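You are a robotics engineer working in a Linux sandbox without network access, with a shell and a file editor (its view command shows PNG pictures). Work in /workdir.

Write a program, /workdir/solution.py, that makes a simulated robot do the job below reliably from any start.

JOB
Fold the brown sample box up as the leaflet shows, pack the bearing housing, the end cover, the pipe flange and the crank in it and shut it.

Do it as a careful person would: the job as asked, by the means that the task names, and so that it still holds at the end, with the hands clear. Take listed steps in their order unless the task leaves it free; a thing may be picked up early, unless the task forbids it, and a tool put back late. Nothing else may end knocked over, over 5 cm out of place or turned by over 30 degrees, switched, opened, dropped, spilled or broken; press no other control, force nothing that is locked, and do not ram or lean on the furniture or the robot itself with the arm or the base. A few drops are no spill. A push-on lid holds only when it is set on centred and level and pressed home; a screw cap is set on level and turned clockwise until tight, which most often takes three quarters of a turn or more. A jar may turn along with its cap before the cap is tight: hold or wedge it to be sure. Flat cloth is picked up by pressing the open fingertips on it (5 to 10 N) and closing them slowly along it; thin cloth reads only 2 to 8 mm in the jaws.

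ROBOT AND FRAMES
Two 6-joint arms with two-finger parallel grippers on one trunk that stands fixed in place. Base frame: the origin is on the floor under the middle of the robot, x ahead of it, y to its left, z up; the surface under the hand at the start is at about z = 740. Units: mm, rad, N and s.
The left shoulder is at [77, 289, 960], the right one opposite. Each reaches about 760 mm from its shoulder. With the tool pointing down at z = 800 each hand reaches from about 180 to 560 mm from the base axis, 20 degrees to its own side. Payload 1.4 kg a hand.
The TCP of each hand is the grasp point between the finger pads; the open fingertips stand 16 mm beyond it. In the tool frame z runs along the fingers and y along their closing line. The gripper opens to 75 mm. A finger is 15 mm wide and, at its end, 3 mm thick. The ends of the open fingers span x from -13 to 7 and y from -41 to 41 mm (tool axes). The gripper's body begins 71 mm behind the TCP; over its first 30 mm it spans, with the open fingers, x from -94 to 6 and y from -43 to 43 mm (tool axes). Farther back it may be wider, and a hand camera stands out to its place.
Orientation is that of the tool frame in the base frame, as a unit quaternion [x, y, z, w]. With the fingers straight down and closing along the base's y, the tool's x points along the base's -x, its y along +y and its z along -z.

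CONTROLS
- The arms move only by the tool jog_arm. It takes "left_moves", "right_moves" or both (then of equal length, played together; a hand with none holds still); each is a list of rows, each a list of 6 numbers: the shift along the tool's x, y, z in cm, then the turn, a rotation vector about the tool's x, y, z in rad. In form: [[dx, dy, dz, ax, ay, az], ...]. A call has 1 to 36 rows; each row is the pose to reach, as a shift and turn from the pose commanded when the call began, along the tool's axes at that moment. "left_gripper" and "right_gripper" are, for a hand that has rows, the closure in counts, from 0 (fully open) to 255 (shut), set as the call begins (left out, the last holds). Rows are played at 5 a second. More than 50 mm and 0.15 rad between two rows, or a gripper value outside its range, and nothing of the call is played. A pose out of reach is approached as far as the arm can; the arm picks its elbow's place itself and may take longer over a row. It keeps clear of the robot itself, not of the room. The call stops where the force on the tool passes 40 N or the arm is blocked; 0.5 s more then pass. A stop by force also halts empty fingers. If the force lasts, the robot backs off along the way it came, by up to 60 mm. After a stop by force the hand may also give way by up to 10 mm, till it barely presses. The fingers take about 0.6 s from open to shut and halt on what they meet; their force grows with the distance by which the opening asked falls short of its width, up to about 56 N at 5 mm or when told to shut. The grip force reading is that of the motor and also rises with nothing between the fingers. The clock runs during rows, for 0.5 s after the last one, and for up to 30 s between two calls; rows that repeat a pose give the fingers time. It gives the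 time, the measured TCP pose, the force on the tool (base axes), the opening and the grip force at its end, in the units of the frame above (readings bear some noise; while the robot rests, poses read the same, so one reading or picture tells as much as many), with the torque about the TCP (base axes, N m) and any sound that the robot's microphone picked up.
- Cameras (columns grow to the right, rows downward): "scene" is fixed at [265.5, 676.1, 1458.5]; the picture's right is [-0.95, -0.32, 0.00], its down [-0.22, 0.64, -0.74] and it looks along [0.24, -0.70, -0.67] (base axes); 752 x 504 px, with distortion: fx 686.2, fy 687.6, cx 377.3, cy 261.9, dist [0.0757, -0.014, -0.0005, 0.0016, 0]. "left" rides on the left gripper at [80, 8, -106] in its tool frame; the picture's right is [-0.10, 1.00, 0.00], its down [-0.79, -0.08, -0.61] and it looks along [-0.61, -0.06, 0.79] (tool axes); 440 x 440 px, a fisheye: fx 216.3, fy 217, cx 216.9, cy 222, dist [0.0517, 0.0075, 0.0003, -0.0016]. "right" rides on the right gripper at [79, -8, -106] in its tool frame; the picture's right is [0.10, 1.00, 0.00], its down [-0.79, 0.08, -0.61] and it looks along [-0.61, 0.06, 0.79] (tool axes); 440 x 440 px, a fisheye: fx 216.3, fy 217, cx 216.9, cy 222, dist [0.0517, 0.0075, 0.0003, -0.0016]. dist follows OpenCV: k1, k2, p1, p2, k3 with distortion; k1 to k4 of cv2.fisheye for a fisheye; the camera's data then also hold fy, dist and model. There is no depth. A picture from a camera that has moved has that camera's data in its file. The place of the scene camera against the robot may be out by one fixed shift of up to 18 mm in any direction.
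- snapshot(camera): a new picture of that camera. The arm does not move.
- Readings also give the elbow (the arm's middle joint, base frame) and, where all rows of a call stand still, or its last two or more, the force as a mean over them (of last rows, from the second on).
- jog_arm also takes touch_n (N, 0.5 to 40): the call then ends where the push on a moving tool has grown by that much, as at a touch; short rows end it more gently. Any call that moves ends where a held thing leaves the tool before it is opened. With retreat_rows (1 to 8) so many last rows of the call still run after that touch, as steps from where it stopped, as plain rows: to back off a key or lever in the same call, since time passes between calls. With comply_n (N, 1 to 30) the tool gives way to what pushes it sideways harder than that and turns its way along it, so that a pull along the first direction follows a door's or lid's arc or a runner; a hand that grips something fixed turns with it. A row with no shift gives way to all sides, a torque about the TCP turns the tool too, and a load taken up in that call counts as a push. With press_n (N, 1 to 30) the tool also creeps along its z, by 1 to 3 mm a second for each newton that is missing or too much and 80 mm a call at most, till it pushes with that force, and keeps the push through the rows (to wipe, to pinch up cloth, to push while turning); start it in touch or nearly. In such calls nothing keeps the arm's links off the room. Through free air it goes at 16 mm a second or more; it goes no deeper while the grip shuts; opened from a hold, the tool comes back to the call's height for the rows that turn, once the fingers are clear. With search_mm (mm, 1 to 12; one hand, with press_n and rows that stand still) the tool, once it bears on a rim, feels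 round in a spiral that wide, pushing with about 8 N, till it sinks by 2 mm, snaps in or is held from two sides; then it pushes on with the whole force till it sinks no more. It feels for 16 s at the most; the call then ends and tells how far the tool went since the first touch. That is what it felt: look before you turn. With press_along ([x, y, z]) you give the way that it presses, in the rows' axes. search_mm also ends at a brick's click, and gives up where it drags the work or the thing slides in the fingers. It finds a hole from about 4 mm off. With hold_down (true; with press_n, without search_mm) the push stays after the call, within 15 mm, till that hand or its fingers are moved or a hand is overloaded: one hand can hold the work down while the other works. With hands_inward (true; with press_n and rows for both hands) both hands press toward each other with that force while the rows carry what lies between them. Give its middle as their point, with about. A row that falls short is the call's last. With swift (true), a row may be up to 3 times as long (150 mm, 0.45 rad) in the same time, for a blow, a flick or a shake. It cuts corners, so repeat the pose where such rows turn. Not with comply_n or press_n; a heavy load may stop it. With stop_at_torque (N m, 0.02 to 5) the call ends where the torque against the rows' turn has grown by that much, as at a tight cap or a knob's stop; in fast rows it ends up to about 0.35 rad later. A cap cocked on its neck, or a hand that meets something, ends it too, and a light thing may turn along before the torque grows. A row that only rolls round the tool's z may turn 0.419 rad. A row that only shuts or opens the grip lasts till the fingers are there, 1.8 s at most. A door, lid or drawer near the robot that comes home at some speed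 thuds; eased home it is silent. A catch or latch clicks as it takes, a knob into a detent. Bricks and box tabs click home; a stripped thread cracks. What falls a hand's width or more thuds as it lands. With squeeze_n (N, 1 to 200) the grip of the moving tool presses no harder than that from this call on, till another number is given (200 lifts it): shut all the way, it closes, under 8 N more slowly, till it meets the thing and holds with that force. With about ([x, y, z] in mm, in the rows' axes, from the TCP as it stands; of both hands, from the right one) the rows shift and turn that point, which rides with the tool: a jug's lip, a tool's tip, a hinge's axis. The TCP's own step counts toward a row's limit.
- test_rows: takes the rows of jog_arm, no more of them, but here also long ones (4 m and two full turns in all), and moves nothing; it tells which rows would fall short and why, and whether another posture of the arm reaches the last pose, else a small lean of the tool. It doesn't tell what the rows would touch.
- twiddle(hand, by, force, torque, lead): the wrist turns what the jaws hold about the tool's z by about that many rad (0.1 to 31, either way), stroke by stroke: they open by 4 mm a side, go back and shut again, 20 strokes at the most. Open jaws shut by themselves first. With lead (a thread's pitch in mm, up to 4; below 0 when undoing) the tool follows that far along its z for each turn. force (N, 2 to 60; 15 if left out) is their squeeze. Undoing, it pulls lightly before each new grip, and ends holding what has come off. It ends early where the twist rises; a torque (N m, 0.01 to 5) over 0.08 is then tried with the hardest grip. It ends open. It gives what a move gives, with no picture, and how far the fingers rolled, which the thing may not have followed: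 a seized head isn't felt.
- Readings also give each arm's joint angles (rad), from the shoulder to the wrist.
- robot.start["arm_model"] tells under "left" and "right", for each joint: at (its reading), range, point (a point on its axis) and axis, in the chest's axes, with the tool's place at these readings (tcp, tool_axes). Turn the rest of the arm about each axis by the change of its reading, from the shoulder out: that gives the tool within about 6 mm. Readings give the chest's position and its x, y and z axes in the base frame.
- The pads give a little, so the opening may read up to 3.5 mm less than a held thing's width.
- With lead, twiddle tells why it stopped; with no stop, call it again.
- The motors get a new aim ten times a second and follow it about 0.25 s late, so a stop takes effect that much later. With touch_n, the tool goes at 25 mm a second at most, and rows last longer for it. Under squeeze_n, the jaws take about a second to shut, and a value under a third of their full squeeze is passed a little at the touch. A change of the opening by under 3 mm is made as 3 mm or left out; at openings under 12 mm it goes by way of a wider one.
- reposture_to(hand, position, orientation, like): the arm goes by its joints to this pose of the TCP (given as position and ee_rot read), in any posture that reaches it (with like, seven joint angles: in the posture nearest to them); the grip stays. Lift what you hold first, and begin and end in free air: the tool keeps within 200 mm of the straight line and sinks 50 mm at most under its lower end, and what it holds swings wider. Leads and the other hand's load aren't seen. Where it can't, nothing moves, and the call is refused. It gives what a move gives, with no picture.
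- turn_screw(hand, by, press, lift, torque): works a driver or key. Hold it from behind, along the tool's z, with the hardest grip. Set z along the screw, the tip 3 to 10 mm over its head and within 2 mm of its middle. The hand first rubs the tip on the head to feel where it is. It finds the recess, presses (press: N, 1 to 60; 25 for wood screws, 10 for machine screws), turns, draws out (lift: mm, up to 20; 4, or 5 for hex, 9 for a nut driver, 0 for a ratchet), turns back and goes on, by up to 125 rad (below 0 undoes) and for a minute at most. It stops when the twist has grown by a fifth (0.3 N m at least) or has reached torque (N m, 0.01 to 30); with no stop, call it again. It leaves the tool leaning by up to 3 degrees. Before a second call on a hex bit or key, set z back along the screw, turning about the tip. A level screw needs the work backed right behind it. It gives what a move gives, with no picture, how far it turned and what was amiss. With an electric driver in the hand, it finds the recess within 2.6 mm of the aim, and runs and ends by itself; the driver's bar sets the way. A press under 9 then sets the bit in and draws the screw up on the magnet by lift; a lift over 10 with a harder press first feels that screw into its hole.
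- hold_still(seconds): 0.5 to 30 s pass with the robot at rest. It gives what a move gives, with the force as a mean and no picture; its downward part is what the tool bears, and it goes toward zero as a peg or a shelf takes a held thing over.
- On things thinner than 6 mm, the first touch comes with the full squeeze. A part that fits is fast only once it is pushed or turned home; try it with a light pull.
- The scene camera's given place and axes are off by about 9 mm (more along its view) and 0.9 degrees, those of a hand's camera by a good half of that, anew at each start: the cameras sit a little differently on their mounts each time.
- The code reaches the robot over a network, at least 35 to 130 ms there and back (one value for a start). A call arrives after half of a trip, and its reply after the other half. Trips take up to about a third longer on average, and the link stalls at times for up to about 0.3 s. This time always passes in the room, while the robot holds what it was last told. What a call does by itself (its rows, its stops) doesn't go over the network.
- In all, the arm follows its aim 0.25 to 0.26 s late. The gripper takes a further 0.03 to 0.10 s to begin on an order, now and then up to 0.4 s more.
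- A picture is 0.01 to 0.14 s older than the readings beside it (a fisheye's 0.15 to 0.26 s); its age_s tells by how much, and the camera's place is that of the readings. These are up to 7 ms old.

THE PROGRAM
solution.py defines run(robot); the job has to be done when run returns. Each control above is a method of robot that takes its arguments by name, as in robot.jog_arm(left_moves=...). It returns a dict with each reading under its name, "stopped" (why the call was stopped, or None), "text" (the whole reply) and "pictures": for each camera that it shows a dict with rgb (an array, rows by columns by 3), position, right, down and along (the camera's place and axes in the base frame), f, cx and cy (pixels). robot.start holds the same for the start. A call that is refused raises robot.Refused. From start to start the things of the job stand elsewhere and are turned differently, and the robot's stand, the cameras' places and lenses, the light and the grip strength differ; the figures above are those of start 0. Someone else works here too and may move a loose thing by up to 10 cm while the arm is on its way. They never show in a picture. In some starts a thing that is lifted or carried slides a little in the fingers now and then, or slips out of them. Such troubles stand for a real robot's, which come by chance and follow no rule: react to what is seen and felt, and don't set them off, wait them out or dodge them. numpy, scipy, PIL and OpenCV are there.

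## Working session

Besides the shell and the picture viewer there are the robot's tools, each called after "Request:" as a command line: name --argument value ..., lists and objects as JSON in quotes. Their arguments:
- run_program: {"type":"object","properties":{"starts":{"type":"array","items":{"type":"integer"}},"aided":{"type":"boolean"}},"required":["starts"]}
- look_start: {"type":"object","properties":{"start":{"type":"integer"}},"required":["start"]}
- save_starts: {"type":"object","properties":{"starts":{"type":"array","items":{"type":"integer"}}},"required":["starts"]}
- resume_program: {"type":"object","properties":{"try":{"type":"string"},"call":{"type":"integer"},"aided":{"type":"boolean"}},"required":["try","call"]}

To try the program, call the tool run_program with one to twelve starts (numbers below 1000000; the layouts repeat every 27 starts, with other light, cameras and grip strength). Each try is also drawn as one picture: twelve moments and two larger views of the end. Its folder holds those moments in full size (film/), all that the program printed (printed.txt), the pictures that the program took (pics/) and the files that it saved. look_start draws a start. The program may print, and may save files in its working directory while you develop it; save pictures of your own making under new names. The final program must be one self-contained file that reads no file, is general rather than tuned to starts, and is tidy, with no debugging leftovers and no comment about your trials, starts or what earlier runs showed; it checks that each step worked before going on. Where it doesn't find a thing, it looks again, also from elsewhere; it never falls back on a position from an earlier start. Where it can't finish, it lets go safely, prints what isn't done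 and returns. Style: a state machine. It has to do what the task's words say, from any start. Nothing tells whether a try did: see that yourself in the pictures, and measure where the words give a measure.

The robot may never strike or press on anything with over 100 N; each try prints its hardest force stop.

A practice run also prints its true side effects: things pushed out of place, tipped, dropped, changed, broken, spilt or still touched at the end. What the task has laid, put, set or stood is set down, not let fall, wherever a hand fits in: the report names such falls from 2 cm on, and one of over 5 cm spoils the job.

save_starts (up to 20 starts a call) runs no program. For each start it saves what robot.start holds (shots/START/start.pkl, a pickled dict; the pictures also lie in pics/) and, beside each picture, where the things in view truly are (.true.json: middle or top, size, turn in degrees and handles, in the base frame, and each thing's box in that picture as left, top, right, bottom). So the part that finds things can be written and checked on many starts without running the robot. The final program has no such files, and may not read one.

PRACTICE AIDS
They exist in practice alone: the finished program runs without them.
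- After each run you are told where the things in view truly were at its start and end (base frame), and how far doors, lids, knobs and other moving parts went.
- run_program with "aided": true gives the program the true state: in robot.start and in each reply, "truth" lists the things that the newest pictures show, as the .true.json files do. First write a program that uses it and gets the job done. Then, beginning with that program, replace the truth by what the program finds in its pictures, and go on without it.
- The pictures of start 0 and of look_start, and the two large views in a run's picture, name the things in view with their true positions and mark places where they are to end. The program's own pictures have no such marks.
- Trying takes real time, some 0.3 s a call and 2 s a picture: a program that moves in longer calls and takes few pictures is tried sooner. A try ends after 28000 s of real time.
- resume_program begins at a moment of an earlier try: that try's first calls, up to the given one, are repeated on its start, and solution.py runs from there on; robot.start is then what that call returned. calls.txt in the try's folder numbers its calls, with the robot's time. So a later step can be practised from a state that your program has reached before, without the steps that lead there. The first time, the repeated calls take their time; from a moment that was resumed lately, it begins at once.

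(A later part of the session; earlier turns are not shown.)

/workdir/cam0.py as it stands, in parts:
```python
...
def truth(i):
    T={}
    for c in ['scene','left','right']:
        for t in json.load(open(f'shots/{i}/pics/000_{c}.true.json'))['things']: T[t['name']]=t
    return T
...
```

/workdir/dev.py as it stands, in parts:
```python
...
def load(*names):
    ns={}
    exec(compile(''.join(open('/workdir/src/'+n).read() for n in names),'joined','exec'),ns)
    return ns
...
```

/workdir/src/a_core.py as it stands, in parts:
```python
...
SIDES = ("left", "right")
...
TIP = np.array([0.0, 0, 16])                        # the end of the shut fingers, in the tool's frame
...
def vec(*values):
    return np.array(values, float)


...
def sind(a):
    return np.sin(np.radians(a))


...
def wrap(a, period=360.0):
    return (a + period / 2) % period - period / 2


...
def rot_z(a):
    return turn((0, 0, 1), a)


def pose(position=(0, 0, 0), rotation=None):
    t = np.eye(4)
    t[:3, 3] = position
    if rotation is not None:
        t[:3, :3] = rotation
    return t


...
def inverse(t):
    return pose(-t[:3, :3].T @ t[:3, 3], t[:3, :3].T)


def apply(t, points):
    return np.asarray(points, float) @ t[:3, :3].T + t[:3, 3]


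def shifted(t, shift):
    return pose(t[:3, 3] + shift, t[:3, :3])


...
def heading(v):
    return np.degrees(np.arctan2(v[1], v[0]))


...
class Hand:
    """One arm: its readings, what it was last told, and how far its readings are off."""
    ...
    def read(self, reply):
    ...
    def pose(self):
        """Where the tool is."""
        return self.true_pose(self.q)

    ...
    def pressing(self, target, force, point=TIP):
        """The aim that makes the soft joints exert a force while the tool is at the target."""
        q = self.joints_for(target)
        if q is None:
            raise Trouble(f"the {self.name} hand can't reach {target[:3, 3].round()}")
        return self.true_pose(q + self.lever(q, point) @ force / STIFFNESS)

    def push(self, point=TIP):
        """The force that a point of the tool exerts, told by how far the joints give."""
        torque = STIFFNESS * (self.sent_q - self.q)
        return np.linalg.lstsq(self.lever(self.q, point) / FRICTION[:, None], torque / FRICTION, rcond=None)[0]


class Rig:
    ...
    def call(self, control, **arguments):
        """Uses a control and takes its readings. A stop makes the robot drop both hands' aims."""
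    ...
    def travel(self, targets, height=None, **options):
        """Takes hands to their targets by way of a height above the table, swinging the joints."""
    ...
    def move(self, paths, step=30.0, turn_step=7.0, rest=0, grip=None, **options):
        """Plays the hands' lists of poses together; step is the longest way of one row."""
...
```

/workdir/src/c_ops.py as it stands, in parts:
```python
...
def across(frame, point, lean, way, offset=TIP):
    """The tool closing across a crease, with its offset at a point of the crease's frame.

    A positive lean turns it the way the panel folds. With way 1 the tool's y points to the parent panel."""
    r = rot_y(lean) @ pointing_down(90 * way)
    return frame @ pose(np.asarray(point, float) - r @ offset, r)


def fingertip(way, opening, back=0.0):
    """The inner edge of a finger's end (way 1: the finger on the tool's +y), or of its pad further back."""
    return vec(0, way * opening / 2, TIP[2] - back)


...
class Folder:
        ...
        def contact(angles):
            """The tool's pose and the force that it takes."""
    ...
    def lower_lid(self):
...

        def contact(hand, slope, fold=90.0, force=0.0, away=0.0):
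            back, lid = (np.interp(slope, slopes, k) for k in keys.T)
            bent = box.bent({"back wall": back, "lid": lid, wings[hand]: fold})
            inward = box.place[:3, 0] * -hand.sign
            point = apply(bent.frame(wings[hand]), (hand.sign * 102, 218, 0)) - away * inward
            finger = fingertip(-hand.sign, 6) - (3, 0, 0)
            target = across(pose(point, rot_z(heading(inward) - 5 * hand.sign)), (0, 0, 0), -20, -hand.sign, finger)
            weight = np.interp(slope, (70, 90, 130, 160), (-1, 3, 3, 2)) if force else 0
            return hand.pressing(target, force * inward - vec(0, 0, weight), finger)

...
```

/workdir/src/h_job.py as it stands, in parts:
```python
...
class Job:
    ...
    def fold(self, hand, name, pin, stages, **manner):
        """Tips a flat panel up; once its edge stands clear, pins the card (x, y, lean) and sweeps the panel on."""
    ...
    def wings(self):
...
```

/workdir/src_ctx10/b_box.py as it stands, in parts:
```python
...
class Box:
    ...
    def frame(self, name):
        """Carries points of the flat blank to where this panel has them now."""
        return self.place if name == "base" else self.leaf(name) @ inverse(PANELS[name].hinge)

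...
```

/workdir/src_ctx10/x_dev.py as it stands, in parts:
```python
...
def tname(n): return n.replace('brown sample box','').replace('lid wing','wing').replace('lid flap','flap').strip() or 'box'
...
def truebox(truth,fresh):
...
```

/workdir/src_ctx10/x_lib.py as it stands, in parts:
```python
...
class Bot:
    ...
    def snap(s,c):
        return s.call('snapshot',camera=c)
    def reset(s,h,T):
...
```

```bash
cd /workdir; cat src/h_job.py; cat src/x_dev.py; cat all.sh ex.sh sm.sh fr.sh t2.sh
```

```text
# ---------------------------------------------------------------- moving the parts

GRASP_HEIGHT = 19.5                                 # where the pads take a boss
SLOTS = ((44, 32), (44, -26), (-44, -26), (-44, 32))


def clear_of_leaflet(tool, limit):
    """Whether the gripper's body stays short of what stands at the back of the table."""
    return all(x < limit - 10 or abs(y) > 330 for x, y, _ in apply(tool, BODY))


def grasps(part, place, hand):
    """Poses of the tool on a part's boss, the upright ones first."""
    boss = apply(place, part.boss) + (0, 0, GRASP_HEIGHT)
    inward = heading(hand.chain.shoulder - boss)
    for lean, spread in ((0, 90), (15, 45), (-15, 75), (30, 15), (-26, 90), (42, 15), (52, 0), (-35, 90)):
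        axes = [pointing_down(inward + a) @ rot_y(-lean) for a in range(-spread, spread + 1, 15)]
        yield [pose(boss - r @ vec(-2, 0, 9), r) for r in axes]


class Packer:
    def __init__(self, rig, eyes):
        self.rig, self.eyes = rig, eyes

    def plan(self, hand, part, place, goals, rise):
        """The easiest (grasp, release, goal) that takes the part to one of these places."""
        for poses in grasps(part, place, hand):
            options = []
            for grasp in poses:
                ease = hand.ease([grasp, shifted(grasp, (0, 0, rise))])
                if ease > 0.08 and clear_of_leaflet(grasp, self.eyes.limit):
                    for goal in goals:
                        release = goal @ inverse(place) @ grasp
                        askew = abs(wrap(heading(release[:, 0]) - 160 * hand.sign))
                        if askew < 70:
                            least = min(ease, hand.ease([release, shifted(release, (0, 0, rise))]), 0.3)
                            options.append((least - askew / 1000, least, grasp, release, goal))
            best = max(options, key=lambda option: option[0], default=None)
            if best and best[1] > 0.08:
                return best[2:]
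        raise Trouble(f"the {hand.name} hand can't move the {part.name}")

    def move(self, hand, part, place, goals, over=0.0):
        """Takes a part by its boss to one of the goals, low over the table and then over a wall that high."""
        rig = self.rig
        grasp, release, goal = self.plan(hand, part, place, goals, max(over, 30) + 8)
        rig.approach(hand, shifted(grasp, (0, 0, 30)), clear_of=release, grip={hand: 62}, squeeze_n=200)
        for _ in range(3):
            rig.move({hand: grasp}, step=12, rest=1, grip={hand: 62}, squeeze_n=200)
            rig.move({hand: grasp}, grip={hand: 0}, squeeze_n=25, rest=4)
            width = hand.width
            if width < part.diameter + 4:
                break
            rig.move({hand: grasp}, grip={hand: 62}, squeeze_n=200)
            grasp, release = (shifted(t, (0, 0, 4)) for t in (grasp, release))
        P('   grasp', part.name, width)
        if abs(width - part.diameter + 2) > 6:
            raise Trouble(f"the {part.name} isn't in the fingers")
        hand.load = part
        rig.move({hand: shifted(grasp, (0, 0, 34))}, step=15)
        path, height = [], apply(grasp, TIP)[2] - TABLE + 32
        if over:
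            gate = shifted(release, (0, 125 * hand.sign, 0))
            rig.travel({hand: shifted(gate, (0, 0, 32))}, height=height)
            path = [shifted(gate, (0, 0, over + 7)), shifted(release, (0, 0, over + 5))]
        else:
            rig.travel({hand: shifted(release, (0, 0, 32))}, height=height)
        rig.move({hand: path + [shifted(release, (0, 0, 8)), shifted(release, (0, 0, -4))]}, step=14, rest=1)
        if hand.width < width - 6:
            raise Trouble(f"the {part.name} has slipped out")
        hand.load = None
        rig.move({hand: hand.aim}, grip={hand: width + 14}, squeeze_n=200)
        rig.move({hand: shifted(release, (0, 0, 60))}, step=15)
        return goal


# ---------------------------------------------------------------- the job

def station(x, y, yaw):
    return pose((x, y, TABLE), rot_z(yaw))


RAISED = 9.5                                        # how high an edge must stand for a finger to get behind it
EARS = ("left front ear", "left back ear", "right front ear", "right back ear")
BACK_EARS = EARS[1::2]
FOLDING = ("sides", "ears", "front", "flap", "wings", "back")
EAR_STATIONS = (station(415, 0, -90), station(415, 0, 90), station(404, -105, 0), station(412, -90, 20),
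                station(390, -90, -20))


class Job:
    """The state machine. Each state looks, makes one move if its step isn't done, and names the next state."""

    STEPS = {"survey": ("finding the blank", 4), "clear": ("making room", 12), "lay_out": ("laying the blank out", 18),
             "sides": ("raising the sides", 22), "ears": ("tucking the ears in", 18),
             "front": ("rolling the front wall in", 22), "flap": ("creasing the flap", 14),
             "wings": ("creasing the wings", 28), "back": ("raising the back wall", 12),
             "pack": ("packing the parts", 20), "shut": ("shutting the lid", 10)}

    def __init__(self, robot):
        self.rig = Rig(robot)
        self.eyes, self.folder = Eyes(self.rig), Folder(self.rig)
        self.packer = Packer(self.rig, self.eyes)
        self.state, self.passes = "survey", dict.fromkeys(self.STEPS, 0)
        self.places, self.packed = {}, {}
        self.seen, self.snags, self.complaint = False, 0, ""

    def run(self):
        while self.state:
            self.passes[self.state] += 1
            if self.passes[self.state] > self.STEPS[self.state][1]:
                left = list(self.STEPS)[list(self.STEPS).index(self.state):]
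                print("Not done:", ", ".join(self.STEPS[state][0] for state in left))
                break
            self.step()
        self.attempt(self.withdraw)

    def step(self):
        following = self.attempt(getattr(self, self.state))
        if following is False or self.rig.adrift:
            self.attempt(self.recover)
        if following in (False, self.state):
            self.seen = False
        else:
            self.state = following
        self.snags = self.snags + 1 if following is False else 0
        if self.snags % 3 == 2 and self.state in FOLDING and self.attempt(self.jostle) is False:
            self.attempt(self.recover)

    def attempt(self, action):
        try:
            return action()
        except (Trouble, self.rig.robot.Refused) as trouble:
            if str(trouble) != self.complaint:
                print(f"{self.state}: {trouble}")
            self.complaint = str(trouble)
            P('  TROUBLE', self.state, trouble)
            return False

    def recover(self):
        """Sets down or lets go of what the hands hold, and lifts them clear."""
        rig = self.rig
        for hand in rig.hands.values():
            if hand.load and hand.width > 15:
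                rig.move({hand: shifted(hand.pose, (0, 0, TABLE + 8 - apply(hand.pose, TIP)[2]))}, step=10)
            hand.load = None
            opening = hand.width + 14 if hand.width > 1 else 0
            rig.move({hand: hand.pose}, grip={hand: opening}, squeeze_n=200)
            q = hand.above(hand.pose, max(rig.headroom, apply(hand.pose, TIP)[2] - TABLE + 30))
            if q is not None:
                rig.move({hand: hand.true_pose(q)}, step=20)
        if rig.adrift:
            rig.anchor()

    def withdraw(self):
        self.rig.travel({hand: hand.stance(300, 300, 170) for hand in self.rig.hands.values()})

    def look(self, focus=0.0, loose=()):
        """The box, seen anew if anything was done since the last look.

        focus is the y in it to look at; loose names panels that may have been brushed in passing."""
        folder = self.folder
        if not self.seen:
            hoped = {name: folder.box.angles[name] for name in loose} | folder.hoped
            folder.box = self.eyes.look(folder.box, hoped, focus)
            folder.hoped, self.seen = {}, True
            self.rig.headroom = max(100.0, folder.box.extent()[2] - TABLE + 30)
        return folder.box

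    def nearer_hand(self, point):
        return self.rig.left if point[1] > self.folder.box.place[1, 3] else self.rig.right

    def bring(self, target, slack, pivot=(0, 0)):
        """Slides the box toward a station; True if it was there already."""
        box, middle = self.folder.box, pose((*pivot, 0))
        distance, angle = gap(box.place @ middle, target @ middle)
        if distance < slack[0] and angle < slack[1]:
            return True
        slide = self.folder.carry if box.angles["left side"] > 45 else self.folder.drag
        slide(box.glide(target, pivot, max(self.eyes.limit - 18, Box(target, box.angles).extent()[0])))
        return False

    def jostle(self):
        """Slides the box a little, so that a move that keeps failing is tried in another posture."""
        place = self.look().place
        self.bring(shifted(place, (14 * np.sign(380 - place[0, 3]), 0, 0)), (0, 0))
        self.seen = False

    def fold(self, hand, name, pin, stages, **manner):
        """Tips a flat panel up; once its edge stands clear, pins the card (x, y, lean) and sweeps the panel on."""
        folder, box = self.folder, self.folder.box
        if box.edge_height(name) <= RAISED:
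            folder.lift(hand, name)
        else:
            other, (x, y, lean) = self.rig.other(hand), pin
            folder.hold(other, pinning(other, box.point(x, y, CARD), -box.hinge(list(stages[-1])[0])[:3, 0], lean))
            folder.sweep(hand, name, stages, **manner)
            folder.let_go(other)

    def survey(self):
        self.rig.anchor()
        self.folder.box = self.eyes.calibrate(self.eyes.find_blank())
        self.eyes.feel(self.folder.box)
        return "clear"

    def fetch(self, part, goals, over=0.0):
        """Has a close look at a part and moves it; goals gives the places open to a hand."""
        place = self.places.pop(part)
        hand = self.rig.left if place[1, 3] > 0 else self.rig.right
        seen = self.eyes.close_look(hand, part, place)
        if seen is None:
            raise Trouble(f"the {part.name} isn't where it was")
        self.places[part] = seen
        if gap(seen, place)[0] > 30:
            raise Trouble(f"the {part.name} has been moved")
        del self.places[part]
        return self.packer.move(hand, part, seen, goals(hand), over)

    def clear(self):
        """Sets the parts aside that lie where the box will be slid and turned."""
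        if len(self.places) < len(PARTS):
            self.places = self.eyes.find_parts(PARTS)
        part = next((p for p in self.places if abs(self.places[p][1, 3]) < 350 or self.places[p][0, 3] > 540), None)
        if part is None:
            return "lay_out"

        def spots(hand):
            def room(spot):
                others = (np.linalg.norm(place[:2, 3] - spot) for place in self.places.values())
                return min([100, *others]) - spot[0] / 50 - abs(spot[1]) / 50
            best = max((vec(x, y * hand.sign) for x in range(380, 501, 20) for y in range(390, 471, 20)), key=room)
            return [station(*best, yaw) for yaw in range(0, 360, 45)]

        self.places[part] = self.fetch(part, spots)
        return "clear"

    def lay_out(self):
        """Slides the blank to where each hand reaches one of its sides."""
        box, limit = self.look(65), self.eyes.limit
        away = limit > 650 and wrap(heading(box.place[:, 0])) < 10
        target = station(min(375, limit - 320), 0, -90) if away else station(min(425, limit - 190), 0, 90)
        if not self.bring(target, (18, 9), (0, 65)):
            return "lay_out"
        self.eyes.feel(box)
        self.seen = False
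        return "sides"

    def sides(self):
        box = self.look()
        for side in SIDES:
            name = side + " side"
            if box.angles[name] < 74:
                hand = self.nearer_hand(box.hinge(name)[:3, 3])
                self.fold(hand, name, (72 if side == "left" else -72, 0, -8), [{name: 138}], crush=True, ease_out=True)
                if self.folder.hoped[name] > 45:
                    self.folder.hoped = {name: 84, side + " front ear": -42, side + " back ear": -42}
                return "sides"
        return "ears"

    def front_station(self):
        return self.bring(station(380, -105, 0), (18, 6))

    def ears_in(self, ears):
        """Tucks one of these ears in, or slides the box to where that can be done; True if all were in."""
        folder, box = self.folder, self.folder.box
        out = [name for name in ears if box.angles[name] < (77 if "back" in name else 66)]
        if not out:
            return True
        for name in out:
            plan = folder.plan_ear(box, name)
            if plan:
                folder.tuck_ear(name, *plan)
                return False
        for target in sorted(EAR_STATIONS, key=lambda target: gap(box.place, target)[1]):
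            there = Box(target, box.angles)
            if there.extent()[0] < self.eyes.limit and folder.plan_ear(there, out[0]):
                if not self.bring(target, (5, 2)):
                    return False
        raise Trouble(f"the {out[0]} is out of reach")

    def ears(self):
        self.look(0, EARS)
        return "front" if self.ears_in(EARS) and self.front_station() else "ears"

    def front(self):
        box, rig, folder = self.look(-40), self.rig, self.folder
        if not self.front_station():
            return "front"
        wall, top, inner = (box.angles[name] for name in FRONT)
        if wall > 80 and top + inner > 160:
            folder.box = box.bent(LOCKED)
            for force in (20, 26, 32):
                if not rig.clicks:
                    folder.press_tabs(rig.right, force)
                    self.seen = False
            return "flap"
        if wall < 30:
            if box.edge_height("inner wall") > RAISED and wall < 20:
                folder.seat_ears(rig.right)
            stages = [dict(zip(FRONT, angles)) for angles in ((45, 10, 28), (88, 10, 32))]
            self.fold(rig.right, "inner wall", (0, 50, -20), stages, lean=(-30, -24))
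        else:
            folder.hold(rig.left, pinning(rig.left, box.point(0, 50, CARD), -box.place[:3, 1], -20), 26)
            (folder.curl if top + inner < 50 else folder.roll_in)(rig.right)
            folder.let_go(rig.left)
        return "front"

    def flap(self):
        box = self.look(200)
        if box.angles["flap"] > 92:
            return "wings"
        if self.front_station():
            self.fold(self.rig.left, "flap", (0, 138, -8), [{"flap": 138}], crush=True)
        return "flap"

    def lid_station(self, slack):
        place = station(min(350, self.eyes.limit - 285), 5, 85) @ pose((0, -187, 0))
        return self.bring(place, slack, (0, 187))

    def wings(self):
        box = self.look(170, BACK_EARS)
        if not self.lid_station((15, 6)):
            return "wings"
        for hand, name in ((self.rig.left, "right wing"), (self.rig.right, "left wing")):
            if box.angles[name] < 46:
                self.fold(hand, name, (-68 * hand.sign, 190, -8), [{name: 105 if box.angles[name] < 35 else 115}])
                return "wings"
        return "back"

    def back(self):
        box = self.look(130)
        if box.angles["back wall"] > 23:
            return "pack"
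        if (self.passes["back"] > 5 or self.ears_in(BACK_EARS)) and self.lid_station((22, 9)):
            self.folder.raise_lid(self.rig.left, "right wing")
        return "back"

    def pack(self):
        box = self.look(30)
        for part, place in list(self.packed.items()):
            if not self.eyes.saw_metal(apply(box.place @ place, part.boss + (0, 0, BOSS))):
                del self.packed[part]
        if not self.bring(station(412, 0, 90), (14, 5)):
            return "pack"
        loose = [part for part in PARTS if part not in self.packed]
        if not loose:
            return "shut"
        if any(part not in self.places for part in loose):
            self.places = self.eyes.find_parts(loose)
        if not self.places:
            raise Trouble(f"the {loose[0].name} isn't to be seen")
        part = min(self.places, key=lambda part: gap(self.places[part], box.place)[0])
        within = inverse(box.place) @ self.places[part]
        free = [slot for slot in SLOTS if all(np.linalg.norm(p[:2, 3] - slot) > 30 for p in self.packed.values())]

        def spots(hand):
            slot = max(free, key=lambda slot: slot[0] * hand.sign)
            turns = range(0, 360, 30 if part.period == 120 else min(part.period, 180))
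            return [box.place @ pose((*slot, CARD), rot_z(yaw)) for yaw in turns]

        if any(np.linalg.norm(within[:2, 3] - slot) < 9 for slot in free):
            del self.places[part]
        else:
            inside = np.all(np.abs(within[:2, 3]) < (96, 76))
            within = inverse(box.place) @ self.fetch(part, spots, over=0 if inside else 41)
        self.packed[part] = within
        return "pack"

    def shut(self):
        box = self.look(30)
        slope = box.angles["back wall"] + box.angles["lid"]
        if slope > 176:
            return None
        if slope < 125:
            self.folder.lower_lid()
        else:
            self.folder.press_lid(self.rig.left)
        return "shut"


def run(robot):
    Job(robot).run()

import pickle, traceback, time, glob, copy
np.set_printoptions(precision=1,suppress=True,linewidth=220)
LOG=[];VIEWS=[];OUT=open('dbg.txt','w');G={};T0=time.time()
def P(*a,**k): print(*a,file=OUT,**k);OUT.flush()
_call=Rig.call
def tname(n): return n.replace('brown sample box','').replace('lid wing','wing').replace('lid flap','flap').strip() or 'box'
def call(self,control,**k):
    G['g']=self;err=None
    try: r=_call(self,control,**k)
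    except Stopped as e: err=e;r=G['reply']
    except Exception as e:
        P('   REFUSED',control,str(e)[:300]);raise
    self.truth=getattr(self,'truth',{})
    if 'truth' in r:
        self.fresh={tname(t['name']):t for t in r['truth']};self.truth.update(self.fresh)
    if 'clock' in r: self.last=r
    if r.get('stopped'): P('   STOP',len(LOG)+1,r['stopped'][:200])
    for key,v in r.items():
        if ('sound' in key or 'heard' in key or 'microphone' in key) and v: P('   SOUND',key,v)
    LOG.append(dict(name=control,args=k,r={a:b for a,b in r.items() if a!='pictures'},q={h.name:h.q.copy() for h in self.hands.values()},sent={h.name:h.sent_q.copy() for h in self.hands.values()},travel={h.name:h.travel.copy() for h in self.hands.values()}))
    if err: raise err
    return r
Rig.call=call
_play=Rig.play
def play(self,rows,options):
    _play(self,rows,options);LOG[-1]['sent']={h.name:h.sent_q.copy() for h in self.hands.values()}
Rig.play=play
_read=Hand.read
def _rd(self,reply): G['reply']=reply;_read(self,reply)
Hand.read=_rd
_vinit=View.__init__
def vinit(self,picture,hand):
    _vinit(self,picture,hand);g=G['g']
    pic=dict(picture);pic['rgb']=cv2.imencode('.png',np.ascontiguousarray(picture['rgb']))[1]
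    VIEWS.append(dict(call=len(LOG),pic=pic,hand=hand.name,state={k:copy.deepcopy(v) for k,v in hand.__dict__.items() if k not in('chain','load')},truth=copy.deepcopy(g.truth),fresh=copy.deepcopy(getattr(g,'fresh',{})),tag=G.get('tag')))
View.__init__=vinit
SHORT={'left side':'LS','right side':'RS','left front ear':'LF','right front ear':'RF','left back ear':'LB','right back ear':'RB','front wall':'F','wall top':'T','inner wall':'I','back wall':'B','lid':'L','left wing':'LW','right wing':'RW','flap':'FL'}
def truebox(truth,fresh):
    b=truth['box'];A=[(0,0)];Bp=[b['centre'][:2]]
    for n,p in PANELS.items():
        if n in fresh and p.parent=='base': A.append(p.hinge[:2,3]);Bp.append(fresh[n]['pivot'][:2])
    A,Bp=np.array(A,float),np.array(Bp,float);yaw=b['yaw']
    if len(A)>2:
        a,c=A-A.mean(0),Bp-Bp.mean(0);yaw=np.degrees(np.arctan2((a[:,0]*c[:,1]-a[:,1]*c[:,0]).sum(),(a*c).sum()))
    r=rot_z(yaw);o=Bp.mean(0)-r[:2,:2]@A.mean(0)
    return Box(pose((*o,740),r),{n:truth[n]['now'] for n in SHORT if n in truth})
def save():
    pickle.dump(LOG,open('log.pkl','wb'));pickle.dump(VIEWS,open('views.pkl','wb'))
    pickle.dump(STATES,open('states.pkl','wb'))
STATES={};MODE=dict(fix=False,stop=None,resume=None)
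def REP(hand,tag,point=TIP):
    j=G.get('job');b=j.folder.box if j else None
    p=apply(hand.pose,point);f=hand.push(point)
    if b is not None: p=apply(inverse(b.place),p);f=b.place[:3,:3].T@f
    P('     ',len(LOG)+G.get('base',0),hand.name[0],tag,p,'F',f,'w',round(hand.width,1))
def fmt(b): return f'({b.place[0,3]:.0f},{b.place[1,3]:.0f},{heading(b.place[:,0]):.1f}) '+' '.join(f'{SHORT[n]}{b.angles[n]:.0f}' for n in SHORT if abs(b.angles[n])>1.5)
_measure=measure
def measure(box,hoped,views,wide):
    t=time.process_time();r=_measure(box,hoped,views,wide)
    VIEWS[-1].setdefault('measure',[]).append(dict(place=box.place,angles=box.angles,hoped=dict(hoped),wide=wide,n=len(views),out=(r[0].place,r[0].angles,r[1])))
    P(f'    measure wide={wide} share {r[1]:.2f} {time.process_time()-t:.1f}s');return r
_look=Eyes.look
def look(self,box,hoped,focus):
    g=self.rig
    try: seen=_look(self,box,hoped,focus)
    except Trouble as e:
        if not(MODE['fix'] and 'box' in g.truth and 'made out' in str(e)): raise
        seen=None
    if seen: P('    seen',fmt(seen))
    if 'box' in g.truth:
        t=truebox(g.truth,g.fresh);j=G['job']
        if seen and not any(v>5 for v in t.angles.values()): j.gauge=seen.place@inverse(t.place)
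        t.place=getattr(j,'gauge',np.eye(4))@t.place;P('    true',fmt(t))
        if seen:
            d={SHORT[n]:round(seen.angles[n]-t.angles[n]) for n in SHORT if abs(seen.angles[n]-t.angles[n])>7 and n not in FRONT[1:]}
            e=gap(seen.place,t.place)
            if d or e[0]>4 or e[1]>1.5: P('    OFF',d,np.round(e,1))
        if MODE['fix']:
            if not seen or e[0]>12 or e[1]>4: P('    FIXED ALL');return t
            big={n:t.angles[n] for n in SHORT if abs(seen.angles[n]-t.angles[n])>9}
            if big: P('    FIXED',list(big));seen=seen.bent(big)
    return seen
Eyes.look=look
_cal=Eyes.calibrate
def cal(self,box):
    P('    rough',fmt(box));r=_cal(self,box);P('    cal',fmt(r),'limit',self.limit)
    if 'box' in self.rig.truth: P('    true',fmt(truebox(self.rig.truth,self.rig.fresh)))
    return r
Eyes.calibrate=cal
_cl=Eyes.close_look
def cl(self,hand,part,place):
    r=_cl(self,hand,part,place);t=self.rig.truth.get(part.name)
    P('    part',part.name,'far',place[:2,3],'close',None if r is None else (r[:2,3],round(heading(r[:,0]))),'true',t and (t['centre'],t['yaw']));return r
Eyes.close_look=cl
def freeze(j):
    return copy.deepcopy(dict(clock=getattr(j.rig,'last',{}).get('clock',0),state=j.state,passes=j.passes,places={p.name:v for p,v in j.places.items()},packed={p.name:v for p,v in j.packed.items()},seen=j.seen,
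        box=j.folder.box and (j.folder.box.place,j.folder.box.angles),hoped=j.folder.hoped,limit=j.eyes.limit,headroom=j.rig.headroom,truth=getattr(j.rig,'truth',{}),
        hands={n:{k:v for k,v in h.__dict__.items() if k not in('chain','load')} for n,h in j.rig.hands.items()},
        extra={k:v for k,v in j.__dict__.items() if k not in('rig','eyes','folder','packer','state','passes','places','packed','seen')},
        start={k:v for k,v in G['start'].items() if k!='pictures'}))
def thaw(robot,s):
    class R: start=s['start']
    j=Job(R);j.rig.robot=robot;by={p.name:p for p in PARTS};G['start']=s['start']
    j.state,j.seen=s['state'],s['seen'];j.passes.update(s['passes']);j.passes[j.state]-=1
    j.places={by[k]:v for k,v in s['places'].items()};j.packed={by[k]:v for k,v in s['packed'].items()}
    j.folder.box=s['box'] and Box(*s['box']);j.folder.hoped=s['hoped'];j.eyes.limit=s['limit'];j.rig.headroom=s['headroom'];j.rig.truth=s['truth']
    for n,h in j.rig.hands.items(): h.__dict__.update(s['hands'][n])
    j.__dict__.update(s['extra']);return j
class Halt(Exception): pass
_step=Job.step
def step(self):
    n=len(LOG)+G.get('base',0);G['tag']=self.state;STATES.setdefault(n,freeze(self))
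    if MODE['stop'] and MODE['stop'](self): raise Halt()
    P(f"{n} t={getattr(self.rig,'last',{}).get('clock',0):.0f} {self.state} #{self.passes[self.state]}");_step(self);save()
Job.step=step
for _n in('lift','seat_ears','sweep','curl','tuck_ear','roll_in','raise_lid','lower_lid','press_lid'):
    def _w(f,n):
        def w(self,*a,**k):
            P('   >',n,*[x.name if isinstance(x,Hand) else x for x in a if isinstance(x,(Hand,str))]);return f(self,*a,**k)
        return w
    setattr(Folder,_n,_w(getattr(Folder,_n),_n))
def run(robot):
    if MODE['resume']:
        q=np.array(robot.start['left_joint angles']+robot.start['right_joint angles']);q=q[[0,1,3,4,5,6,7,8,10,11,12,13]]
        C=[(np.abs(np.r_[s['hands']['left']['q'],s['hands']['right']['q']]-q).max()+1e-3*abs(s.get('clock',robot.start['clock'])-robot.start['clock']),d,n,s) for d,n in MODE['resume'] for s in [pickle.load(open(f'/workdir/runs/{d}/states.pkl','rb'))[n]]]
        e,d,n,s=min(C,key=lambda c:c[0]);P('resume',d,n,round(e,3));G['base']=n;j=thaw(robot,s)
    else: G['start']=robot.start;j=Job(robot)
    G['job']=j
    try: MODE.get('main',Job.run)(j)
    except Halt: P('halted')
    except Exception: P(traceback.format_exc());print(traceback.format_exc()[-300:])
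    P('END',j.state,list(j.passes.values()),'calls',len(LOG),'clock',j.rig.last['clock'],'real',round(time.time()-T0));save()
#!/bin/bash
# usage: all.sh 'python lines'
cd /workdir; echo "$1" > src/e0.py; ./mk.sh a_core.py b_box.py c_ops.py d_see.py e_cal.py f_parts.py g_eyes.py h_job.py x_dev.py e0.py
#!/bin/bash
# ex.sh probe.py 'python lines'
cd /workdir; echo "$2" > src/e0.py; ./mk.sh a_core.py b_box.py c_ops.py d_see.py e_cal.py f_parts.py g_eyes.py h_job.py x_dev.py $1 e0.py
#!/bin/bash
# compact summary of all starts of a run
for d in /workdir/runs/$1*; do echo "== $(basename $d) $(grep -h '^   cal' $d/dbg.txt|tail -1|cut -c1-16) $(grep -h '^END' $d/dbg.txt)"; grep -h "TROUBLE\|STOP\|REFUSED\|Error\|OFF" $d/dbg.txt | grep -v "OFF {} \[[0-5]\.. " | cut -c1-${2:-110} | uniq -c | head -${3:-9}; grep -h "true" $d/dbg.txt | tail -1|cut -c1-120; done
#!/bin/bash
# fr.sh run state nlines : compact log of one state
f=$(ls -d /workdir/runs/$1*|head -1)/dbg.txt
grep -v "measure wide=False\|OFF\|shut [0-9]\|peak \[\|lag \[" $f | sed -n "/ $2 #${4:-1}\$/,\$p" | sed -E 's/ (LB|RB)[-0-9]+//g; s/ +/ /g; s/F \[ ?/F[/; s/\[ /[/g' | head -${3:-60} | cut -c1-110
python3 tr.py "$@" | sed -E 's/ (LF|RF|LS|RS|LB|RB)[-0-9]+//g; s/ jog_//; s/ +/ /g; s/\[ /[/g; s/ z\[[^]]*\]//g; s/ w0//g; s/aim \[[^]]*\]//g'
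```

```bash
cd /workdir; ls runs | tail -30; cat tr.py; diff <(sed -n '/def lower_lid/,/def press_lid/p' src_ctx10/c_ops.py) <(sed -n '/def lower_lid/,/def press_lid/p' src/c_ops.py)
```

```text
068_start40
068_start42
068_start43
068_start51
069_start28
069_start29
069_start31
069_start33
069_start37
069_start38
069_start40
069_start42
069_start43
069_start51
070_start51
071_start51
072_start51
073_start54
073_start55
073_start57
073_start58
073_start59
073_start61
073_start62
073_start63
073_start65
073_start66
073_start67
073_start78
074_start62
from dev import *
ns=load('a_core.py','b_box.py');globals().update({k:v for k,v in ns.items() if not k.startswith('__')})
np.set_printoptions(precision=1)
SHORT={'left side':'LS','right side':'RS','left front ear':'LF','right front ear':'RF','left back ear':'LB','right back ear':'RB','front wall':'F','wall top':'T','inner wall':'I','back wall':'B','lid':'L','left wing':'LW','right wing':'RW','flap':'FL'}
def tname(n): return n.replace('brown sample box','').replace('lid wing','wing').replace('lid flap','flap').strip() or 'box'
d=glob.glob(f'runs/{sys.argv[1]}*')[0];a,b=int(sys.argv[2]),int(sys.argv[3]);hs=sys.argv[4:]
L=pickle.load(open(d+'/log.pkl','rb'));S=pickle.load(open(d+'/states.pkl','rb'));base=min(S)
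ks=[k for k in S if k>=b and S[k]['box']] or [max(S)]
prev={}
for n in range(a,b+1):
    l=L[n-base-1];k=min([k for k in S if k>n+2] or [max(S)]);s=S[k];place=s['box'][0];out=f"{n} {l['name'][:4]} "
    for hn in hs:
        h=Hand(hn,s['start']);h.__dict__.update(s['hands'][hn]);h.q=l['q'][hn];h.sent_q=l['sent'][hn]
        t=inverse(place)@h.pose
        out+=f"{hn[0]} {apply(t,TIP)} aim {apply(inverse(place)@h.aim,TIP)} z{(100*t[:2,2]).round()} F{place[:3,:3].T@h.push()} w{l['r'].get(hn+'_gripper_width',0):.0f} "
    T={SHORT[tname(t['name'])]:t['now'] for t in l['r'].get('truth',[]) if tname(t['name']) in SHORT}
    out+=' '.join(f'{k}{v:.0f}' for k,v in T.items() if abs(v-prev.get(k,0))>0.9);prev.update(T);print(out,l['r'].get('heard',''))
13c13
<             point = apply(bent.frame(wings[hand]), (hand.sign * 109, 218, 0)) - away * inward
---
>             point = apply(bent.frame(wings[hand]), (hand.sign * 102, 218, 0)) - away * inward
21c21
<         rig.travel({h: shifted(contact(h, first, 45, away=14), (0, 0, 30)) for h in wings},
---
>         rig.travel({h: shifted(contact(h, first, 45, away=19), (0, 0, 30)) for h in wings},
23c23
<         rig.move({h: [contact(h, first, 45, away=14), contact(h, first, 55, 1), contact(h, first, 90, 6.5)]
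---
>         rig.move({h: [contact(h, first, 45, away=19), contact(h, first, 55, 1), contact(h, first, 90, 12)]
26c26
<             rig.move({h: [contact(h, s, 90, 6.5) for s in slopes_now] for h in wings}, step=12)
---
>             rig.move({h: [contact(h, s, 90, 12) for s in slopes_now] for h in wings}, step=12)
```

```bash
cd /workdir; cat > t_lid.py <<'E'
# t_lid.py RUN from to : finger tips in the true lid's frame
from dev import *
ns=load('a_core.py','b_box.py');globals().update({k:v for k,v in ns.items() if not k.startswith('__')})
np.set_printoptions(precision=1,suppress=True)
src=open('src/x_dev.py').read();exec(src[src.index('def tname'):src.index('def call(')]);exec(src[src.index('SHORT='):src.index('def save')])
d=glob.glob(f'runs/{sys.argv[1]}*')[0];a,b=int(sys.argv[2]),int(sys.argv[3])
L=pickle.load(open(d+'/log.pkl','rb'));S=pickle.load(open(d+'/states.pkl','rb'));base=min(S)
k=max(k for k in S if k<=a);s=S[k];truth=dict(s['truth']);gauge=s['extra'].get('gauge',np.eye(4))
f=lambda v:' '.join(f'{x:.0f}' for x in v);g=lambda v:' '.join(f'{x:.1f}' for x in v)
for n in range(k+1,min(b,len(L)+base)+1):
    l=L[n-base-1];fresh={tname(t['name']):t for t in l['r'].get('truth',[])};truth.update(fresh)
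    if n<a or not fresh or l['name']=='snapshot': continue
    box=truebox(truth,fresh);box.place=gauge@box.place;A=box.angles
    out=f"{n} t{l['r'].get('clock',0)-s['clock']:.0f} ({f(box.place[:2,3])} {heading(box.place[:,0]):.0f}) B{A['back wall']:.0f} L{A['lid']:.0f} W{A['right wing']:.0f}/{A['left wing']:.0f} FL{A['flap']:.0f}"
    for hn in SIDES:
        h=Hand(hn,s['start']);h.__dict__.update(s['hands'][hn]);h.q=l['q'][hn];h.sent_q=l['sent'][hn]
        t=inverse(box.frame('lid'))@h.pose;p=apply(t,TIP-(3,0,0));tb=inverse(box.place)@h.pose
        out+=f" | {f(p)} lean {np.degrees(np.arcsin(tb[0,2]))*-h.sign:.0f},{np.degrees(np.arcsin(tb[1,2])):.0f} hd {wrap(heading(tb[:,0])-90):.0f} F {g(box.place[:3,:3].T@h.push())}"
    print(out)
E
grep -n "shut #" runs/073_start62/dbg.txt | head -4; python3 t_lid.py 073_start62 693 740 | head -16;  python3 t_lid.py 074 693 740 | head -12
```

```text
335:693 t=1189 shut #1
345:704 t=1209 shut #2
359:719 t=1234 shut #3
372:734 t=1259 shut #4
694 t3 (415 -2 90) B36 L0 W55/56 FL102 | 123 234 39 lean 20,1 hd -5 F -1.3 0.4 -2.6 | -122 233 39 lean 20,1 hd 5 F 1.7 0.5 -3.6
695 t6 (415 -3 90) B36 L-0 W98/97 FL102 | 92 218 21 lean 22,1 hd -5 F -5.7 0.2 -0.9 | -90 217 21 lean 22,1 hd 4 F 5.9 0.4 -1.3
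696 t8 (415 -3 90) B50 L1 W99/98 FL102 | 90 219 24 lean 21,1 hd -5 F -5.3 0.1 0.7 | -90 219 23 lean 22,1 hd 5 F 5.4 0.1 -0.2
697 t9 (415 -3 90) B61 L4 W98/97 FL102 | 91 220 25 lean 22,2 hd -5 F -5.4 -0.1 0.1 | -90 220 24 lean 21,2 hd 5 F 5.3 -0.3 0.6
698 t11 (415 -3 90) B72 L8 W97/95 FL102 | 91 217 28 lean 21,2 hd -6 F -4.9 -0.4 -1.3 | -92 216 28 lean 21,2 hd 5 F 4.8 -0.3 -1.1
699 t12 (415 -3 90) B85 L9 W97/97 FL102 | 91 211 34 lean 21,2 hd -6 F -4.5 0.0 -0.8 | -90 212 32 lean 21,2 hd 5 F 4.4 -0.2 -0.8
700 t14 (415 -2 90) B85 L9 W57/57 FL102 | 78 201 64 lean 24,2 hd -6 F -1.8 0.4 -0.5 | -77 202 61 lean 24,2 hd 6 F 1.3 0.1 -0.3
701 t15 (415 -2 90) B34 L9 W57/57 FL102 | 69 85 139 lean 25,1 hd -6 F -0.2 0.2 0.4 | -70 85 139 lean 24,1 hd 6 F 0.2 0.1 0.5
702 t16 (415 -2 90) B34 L9 W57/57 FL102 | 67 59 132 lean 24,2 hd -6 F -0.4 -0.0 0.4 | -67 59 131 lean 24,1 hd 6 F 0.2 -0.1 0.6
703 t17 (415 -2 90) B34 L9 W57/57 FL102 | 65 35 118 lean 25,1 hd -6 F -0.4 -0.0 -0.4 | -68 35 118 lean 25,1 hd 6 F 0.8 -0.1 -0.4
704 t20 (415 -2 90) B34 L9 W57/57 FL102 | 109 71 152 lean 20,2 hd -5 F 0.8 -0.1 1.3 | -112 69 152 lean 20,2 hd 5 F -0.5 -0.2 1.4
705 t21 (415 -2 90) B34 L9 W57/57 FL102 | 176 152 167 lean 0,0 hd -8 F -0.1 0.1 0.2 | -178 153 164 lean -0,0 hd 7 F 0.3 0.0 0.7
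706 t23 (415 -2 90) B34 L9 W57/57 FL102 | 176 152 167 lean 0,0 hd -8 F -0.0 0.0 0.2 | -177 153 164 lean -0,0 hd 7 F 0.2 0.0 0.6
709 t28 (415 -2 90) B34 L-1 W57/57 FL102 | 125 234 39 lean 20,1 hd -5 F -1.9 0.6 -3.5 | -124 232 40 lean 20,1 hd 5 F 1.7 0.5 -2.6
710 t30 (415 -3 91) B34 L-1 W99/99 FL102 | 91 218 21 lean 22,2 hd -5 F -5.1 0.0 0.5 | -89 218 22 lean 22,2 hd 5 F 5.9 0.0 -1.1
711 t32 (415 -2 90) B48 L0 W100/100 FL102 | 90 219 24 lean 22,1 hd -5 F -5.4 0.2 -0.1 | -90 218 24 lean 22,1 hd 5 F 5.3 0.1 0.3
694 t1191 (415 -2 90) B36 L0 W55/56 FL102 | 122 234 33 lean 20,1 hd -5 F -1.0 0.4 -1.9 | -122 233 35 lean 20,2 hd 5 F 2.0 0.5 -4.0
695 t1195 (414 -3 91) B36 L-0 W102/100 FL102 | 90 217 16 lean 22,2 hd -5 F -11.4 0.2 -1.6 | -88 217 15 lean 22,2 hd 5 F 11.4 -0.0 -1.3
696 t1196 (414 -2 90) B50 L1 W102/101 FL102 | 90 219 19 lean 22,1 hd -6 F -10.8 0.3 -0.2 | -89 219 17 lean 22,1 hd 5 F 10.3 -0.1 0.9
697 t1197 (414 -3 90) B62 L3 W104/101 FL102 | 90 220 21 lean 22,2 hd -6 F -10.8 -0.1 -0.2 | -90 221 19 lean 22,2 hd 5 F 10.9 -0.3 -0.1
698 t1199 (423 9 90) B65 L4 W104/90 FL102 | 67 217 42 lean 25,1 hd -5 F -7.6 0.1 -1.1 | -93 219 37 lean 24,3 hd 6 F 8.4 -0.9 -1.6
699 t1200 (425 15 89) B33 L-0 W61/58 FL102 | 27 139 141 lean 31,-0 hd -5 F -0.1 0.4 -0.2 | -66 136 141 lean 30,2 hd 8 F -0.1 0.2 0.3
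700 t1201 (425 15 89) B33 L-0 W61/58 FL102 | 26 111 141 lean 31,1 hd -5 F 0.3 0.3 0.3 | -62 109 142 lean 30,2 hd 8 F -0.4 0.1 0.8
701 t1203 (425 15 89) B33 L-0 W61/58 FL102 | 25 83 137 lean 31,1 hd -5 F 0.0 0.3 0.0 | -61 81 138 lean 30,2 hd 8 F 0.0 0.0 0.4
702 t1204 (425 15 89) B33 L-0 W61/58 FL102 | 23 57 128 lean 31,0 hd -5 F -0.3 0.2 -0.0 | -59 56 127 lean 30,2 hd 8 F 0.5 -0.1 0.2
703 t1205 (425 15 89) B33 L-0 W61/58 FL102 | 21 37 109 lean 31,1 hd -6 F -0.1 -0.0 0.0 | -57 35 110 lean 31,3 hd 9 F 0.8 -0.4 -0.6
704 t1208 (425 15 89) B33 L-0 W61/58 FL102 | 94 60 139 lean 20,1 hd -3 F 0.7 0.1 1.3 | -128 54 143 lean 20,3 hd 7 F -0.5 -0.4 1.1
705 t1209 (425 15 89) B33 L-0 W61/58 FL102 | 156 135 163 lean 0,-0 hd -6 F 0.2 0.3 0.2 | -195 128 168 lean 0,0 hd 9 F 0.1 -0.0 -0.1
```

```bash
cd /workdir; cat ed.py; cat > /tmp/ed1.py <<'E'
from ed import *
s=open('src/c_ops.py').read()
a=s.index('        def contact(hand, slope, fold=90.0');b=s.index('    def press_lid')
s=s[:a]+'''        def contact(hand, slope, fold=None, share=1.0, away=0.0):
            """The edge of the fingers' end lies flat on the wing, so that its heading sets the wing's fold."""
            back, lid = (np.interp(slope, slopes, k) for k in keys.T)
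            wanted = np.interp(slope, (112, 127), (78, 91))
            bent = box.bent({"back wall": back, "lid": lid, wings[hand]: fold or wanted})
            inward = box.place[:3, 0] * -hand.sign
            point = apply(bent.frame(wings[hand]), (hand.sign * 105, 218, 0)) - away * inward
            finger = fingertip(-hand.sign, 6) - (3, 0, 0)
            facing = heading(inward) + hand.sign * (90 - wanted) * sind(slope)
            target = across(pose(point, rot_z(facing)), (0, 0, 0), -20, -hand.sign, finger)
            squeeze = np.interp(slope, (50, 112, 127), (5, 6, 7.5))
            weight = np.interp(slope, (70, 90, 130, 160), (-1, 2, 2, 2))
            return hand.pressing(target, share * (squeeze * inward - vec(0, 0, weight)), finger)

        first, last = slopes[0], slopes[-1]
        self.hoped = {"back wall": 90, "lid": 60, "left wing": 86, "right wing": 86}
        rig.travel({h: shifted(contact(h, first, 45, 0, 17), (0, 0, 30)) for h in wings}, grip=dict.fromkeys(wings, 0))
        rig.move({h: [contact(h, first, 45, 0, 17), contact(h, first, 55, 0.2), contact(h, first)] for h in wings},
                 step=10, rest=2)
        for slopes_now in np.linspace(first, last, 37)[1:].reshape(-1, 3):
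            rig.move({h: [contact(h, s) for s in slopes_now] for h in wings}, step=12)
        rig.move({h: [contact(h, last, 90, 0, 6), shifted(contact(h, last, 90, 0, 15), (0, 0, 60))] for h in wings}, step=15)

'''+s[b:]
open('src/c_ops.py','w').write(s)
E
PYTHONPATH=/workdir python3 /tmp/ed1.py; ./all.sh "MODE.update(resume=[('073_start62',693)],stop=lambda j:j.passes['shut']>1)"
```

```text
def sub(f,a,b,n=1):
    s=open('/workdir/src/'+f).read();assert s.count(a)>=1,(f,a);open('/workdir/src/'+f,'w').write(s.replace(a,b,n))
def between(f,a,b,new):
    s=open('/workdir/src/'+f).read();i=s.index(a);j=s.index(b,i) if b else len(s);open('/workdir/src/'+f,'w').write(s[:i]+new+s[j:])
```

Request:
resume_program --try "073_start62" --call 693 --aided true

```text
start 62: the program ran to its end; ended at 1211 s after 15 calls; force stops 0; side effects: none; picture: runs/075_start62/film.png
truly, at the start (base frame, mm): brown sample box middle [366.0, -108.0, 741.0], turned -91.0 degrees; bearing housing middle [260.0, 151.0, 751.0], turned -144.0 degrees; brown sample box inside top [367.0, -108.0, 743.0], turned -91.0 degrees; end cover middle [489.0, 113.0, 751.0], turned 166.0 degrees; pipe flange middle [400.0, -328.0, 752.0], turned 39.0 degrees; crank middle [310.0, -371.0, 751.0], turned 99.0 degrees; brown sample box left front ear middle [271.0, 10.0, 741.0], turned to 0.0 degrees (shut 90.0, open 0.0); brown sample box left side middle [368.0, 8.0, 741.0], turned to 0.0 degrees (shut 90.0, open 0.0); brown sample box right side middle [363.0, -224.0, 741.0], turned to 0.0 degrees (shut 90.0, open 0.0); brown sample box front wall middle [269.0, -106.0, 741.0], turned to -0.0 degrees (shut 90.0, open 0.0); brown sample box wall top middle [246.0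, -105.0, 741.0], turned to 0.0 degrees (shut 90.0, open 0.0); brown sample box inner wall middle [224.0, -105.0, 741.0], turned to 0.0 degrees (shut 90.0, open 0.0); brown sample box right back ear middle [459.0, -226.0, 741.0], turned to 0.0 degrees (shut 90.0, open 0.0); brown sample box right front ear middle [266.0, -222.0, 741.0], turned to 0.0 degrees (shut 90.0, open 0.0); brown sample box left back ear middle [464.0, 6.0, 741.0], turned to 0.0 degrees (shut 90.0, open 0.0); brown sample box right lid wing middle [553.0, -218.0, 741.0], turned to 0.0 degrees (shut 90.0, open 0.0)
truly, at the end (base frame, mm): brown sample box middle [416.0, 3.0, 741.0], turned 91.0 degrees; bearing housing middle [389.0, 45.0, 754.0], turned -84.0 degrees; brown sample box inside top [414.0, 3.0, 743.0], turned 91.0 degrees; end cover middle [443.0, 46.0, 754.0], turned -173.0 degrees; pipe flange middle [444.0, -40.0, 755.0], turned 84.0 degrees; crank middle [387.0, -41.0, 754.0], turned 85.0 degrees; brown sample box left lid wing middle [416.0, -90.0, 785.0], turned to 89.1 degrees (shut 90.0, open 0.0); brown sample box right lid wing middle [413.0, 95.0, 785.0], turned to 87.3 degrees (shut 90.0, open 0.0); brown sample box left side middle [417.0, -93.0, 761.0], turned to 91.6 degrees (shut 90.0, open 0.0); brown sample box right side middle [414.0, 99.0, 761.0], turned to 90.1 degrees (shut 90.0, open 0.0); brown sample box lid middle [409.0, 3.0, 798.0], turned to 75.1 degrees (shut 90.0, open 0.0); brown sample box lid flap middle [479.0, 4.0, 800.0], turned to 102.3 degrees (shut 90.0, open 0.0); brown sample box left back ear middle [344.0, -72.0, 760.0], turned to 90.0 degrees (shut 90.0, open 0.0); brown sample box right back ear middle [341.0, 76.0, 761.0], turned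 to 90.1 degrees (shut 90.0, open 0.0); brown sample box wall top middle [489.0, 4.0, 781.0], turned to 80.6 degrees (shut 90.0, open 0.0); brown sample box inner wall middle [485.0, 4.0, 763.0], turned to 98.2 degrees (shut 90.0, open 0.0)
truly, parts that move: brown sample box left front ear turns from 90 (shut) to 0 (open) degrees: 0 at the start, 0 to 0 on the way, 0 at the end; brown sample box left side turns from 90 (shut) to 0 (open) degrees: 0 at the start, 0 to 91.6 on the way, 91.6 at the end; brown sample box right side turns from 90 (shut) to 0 (open) degrees: 0 at the start, 0 to 90.2 on the way, 90.1 at the end; brown sample box front wall turns from 90 (shut) to 0 (open) degrees: -0 at the start, -0 to -0 on the way, -0 at the end; brown sample box wall top turns from 90 (shut) to 0 (open) degrees: 0 at the start, 0 to 80.6 on the way, 80.6 at the end; brown sample box inner wall turns from 90 (shut) to 0 (open) degrees: 0 at the start, 0 to 98.3 on the way, 98.2 at the end; brown sample box right back ear turns from 90 (shut) to 0 (open) degrees: 0 at the start, 0 to 90.1 on the way, 90.1 at the end; brown sample box right front ear turns from 90 (shut) to 0 (open) degrees: 0 at the start, 0 to 0 on the way, 0 at the end
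```

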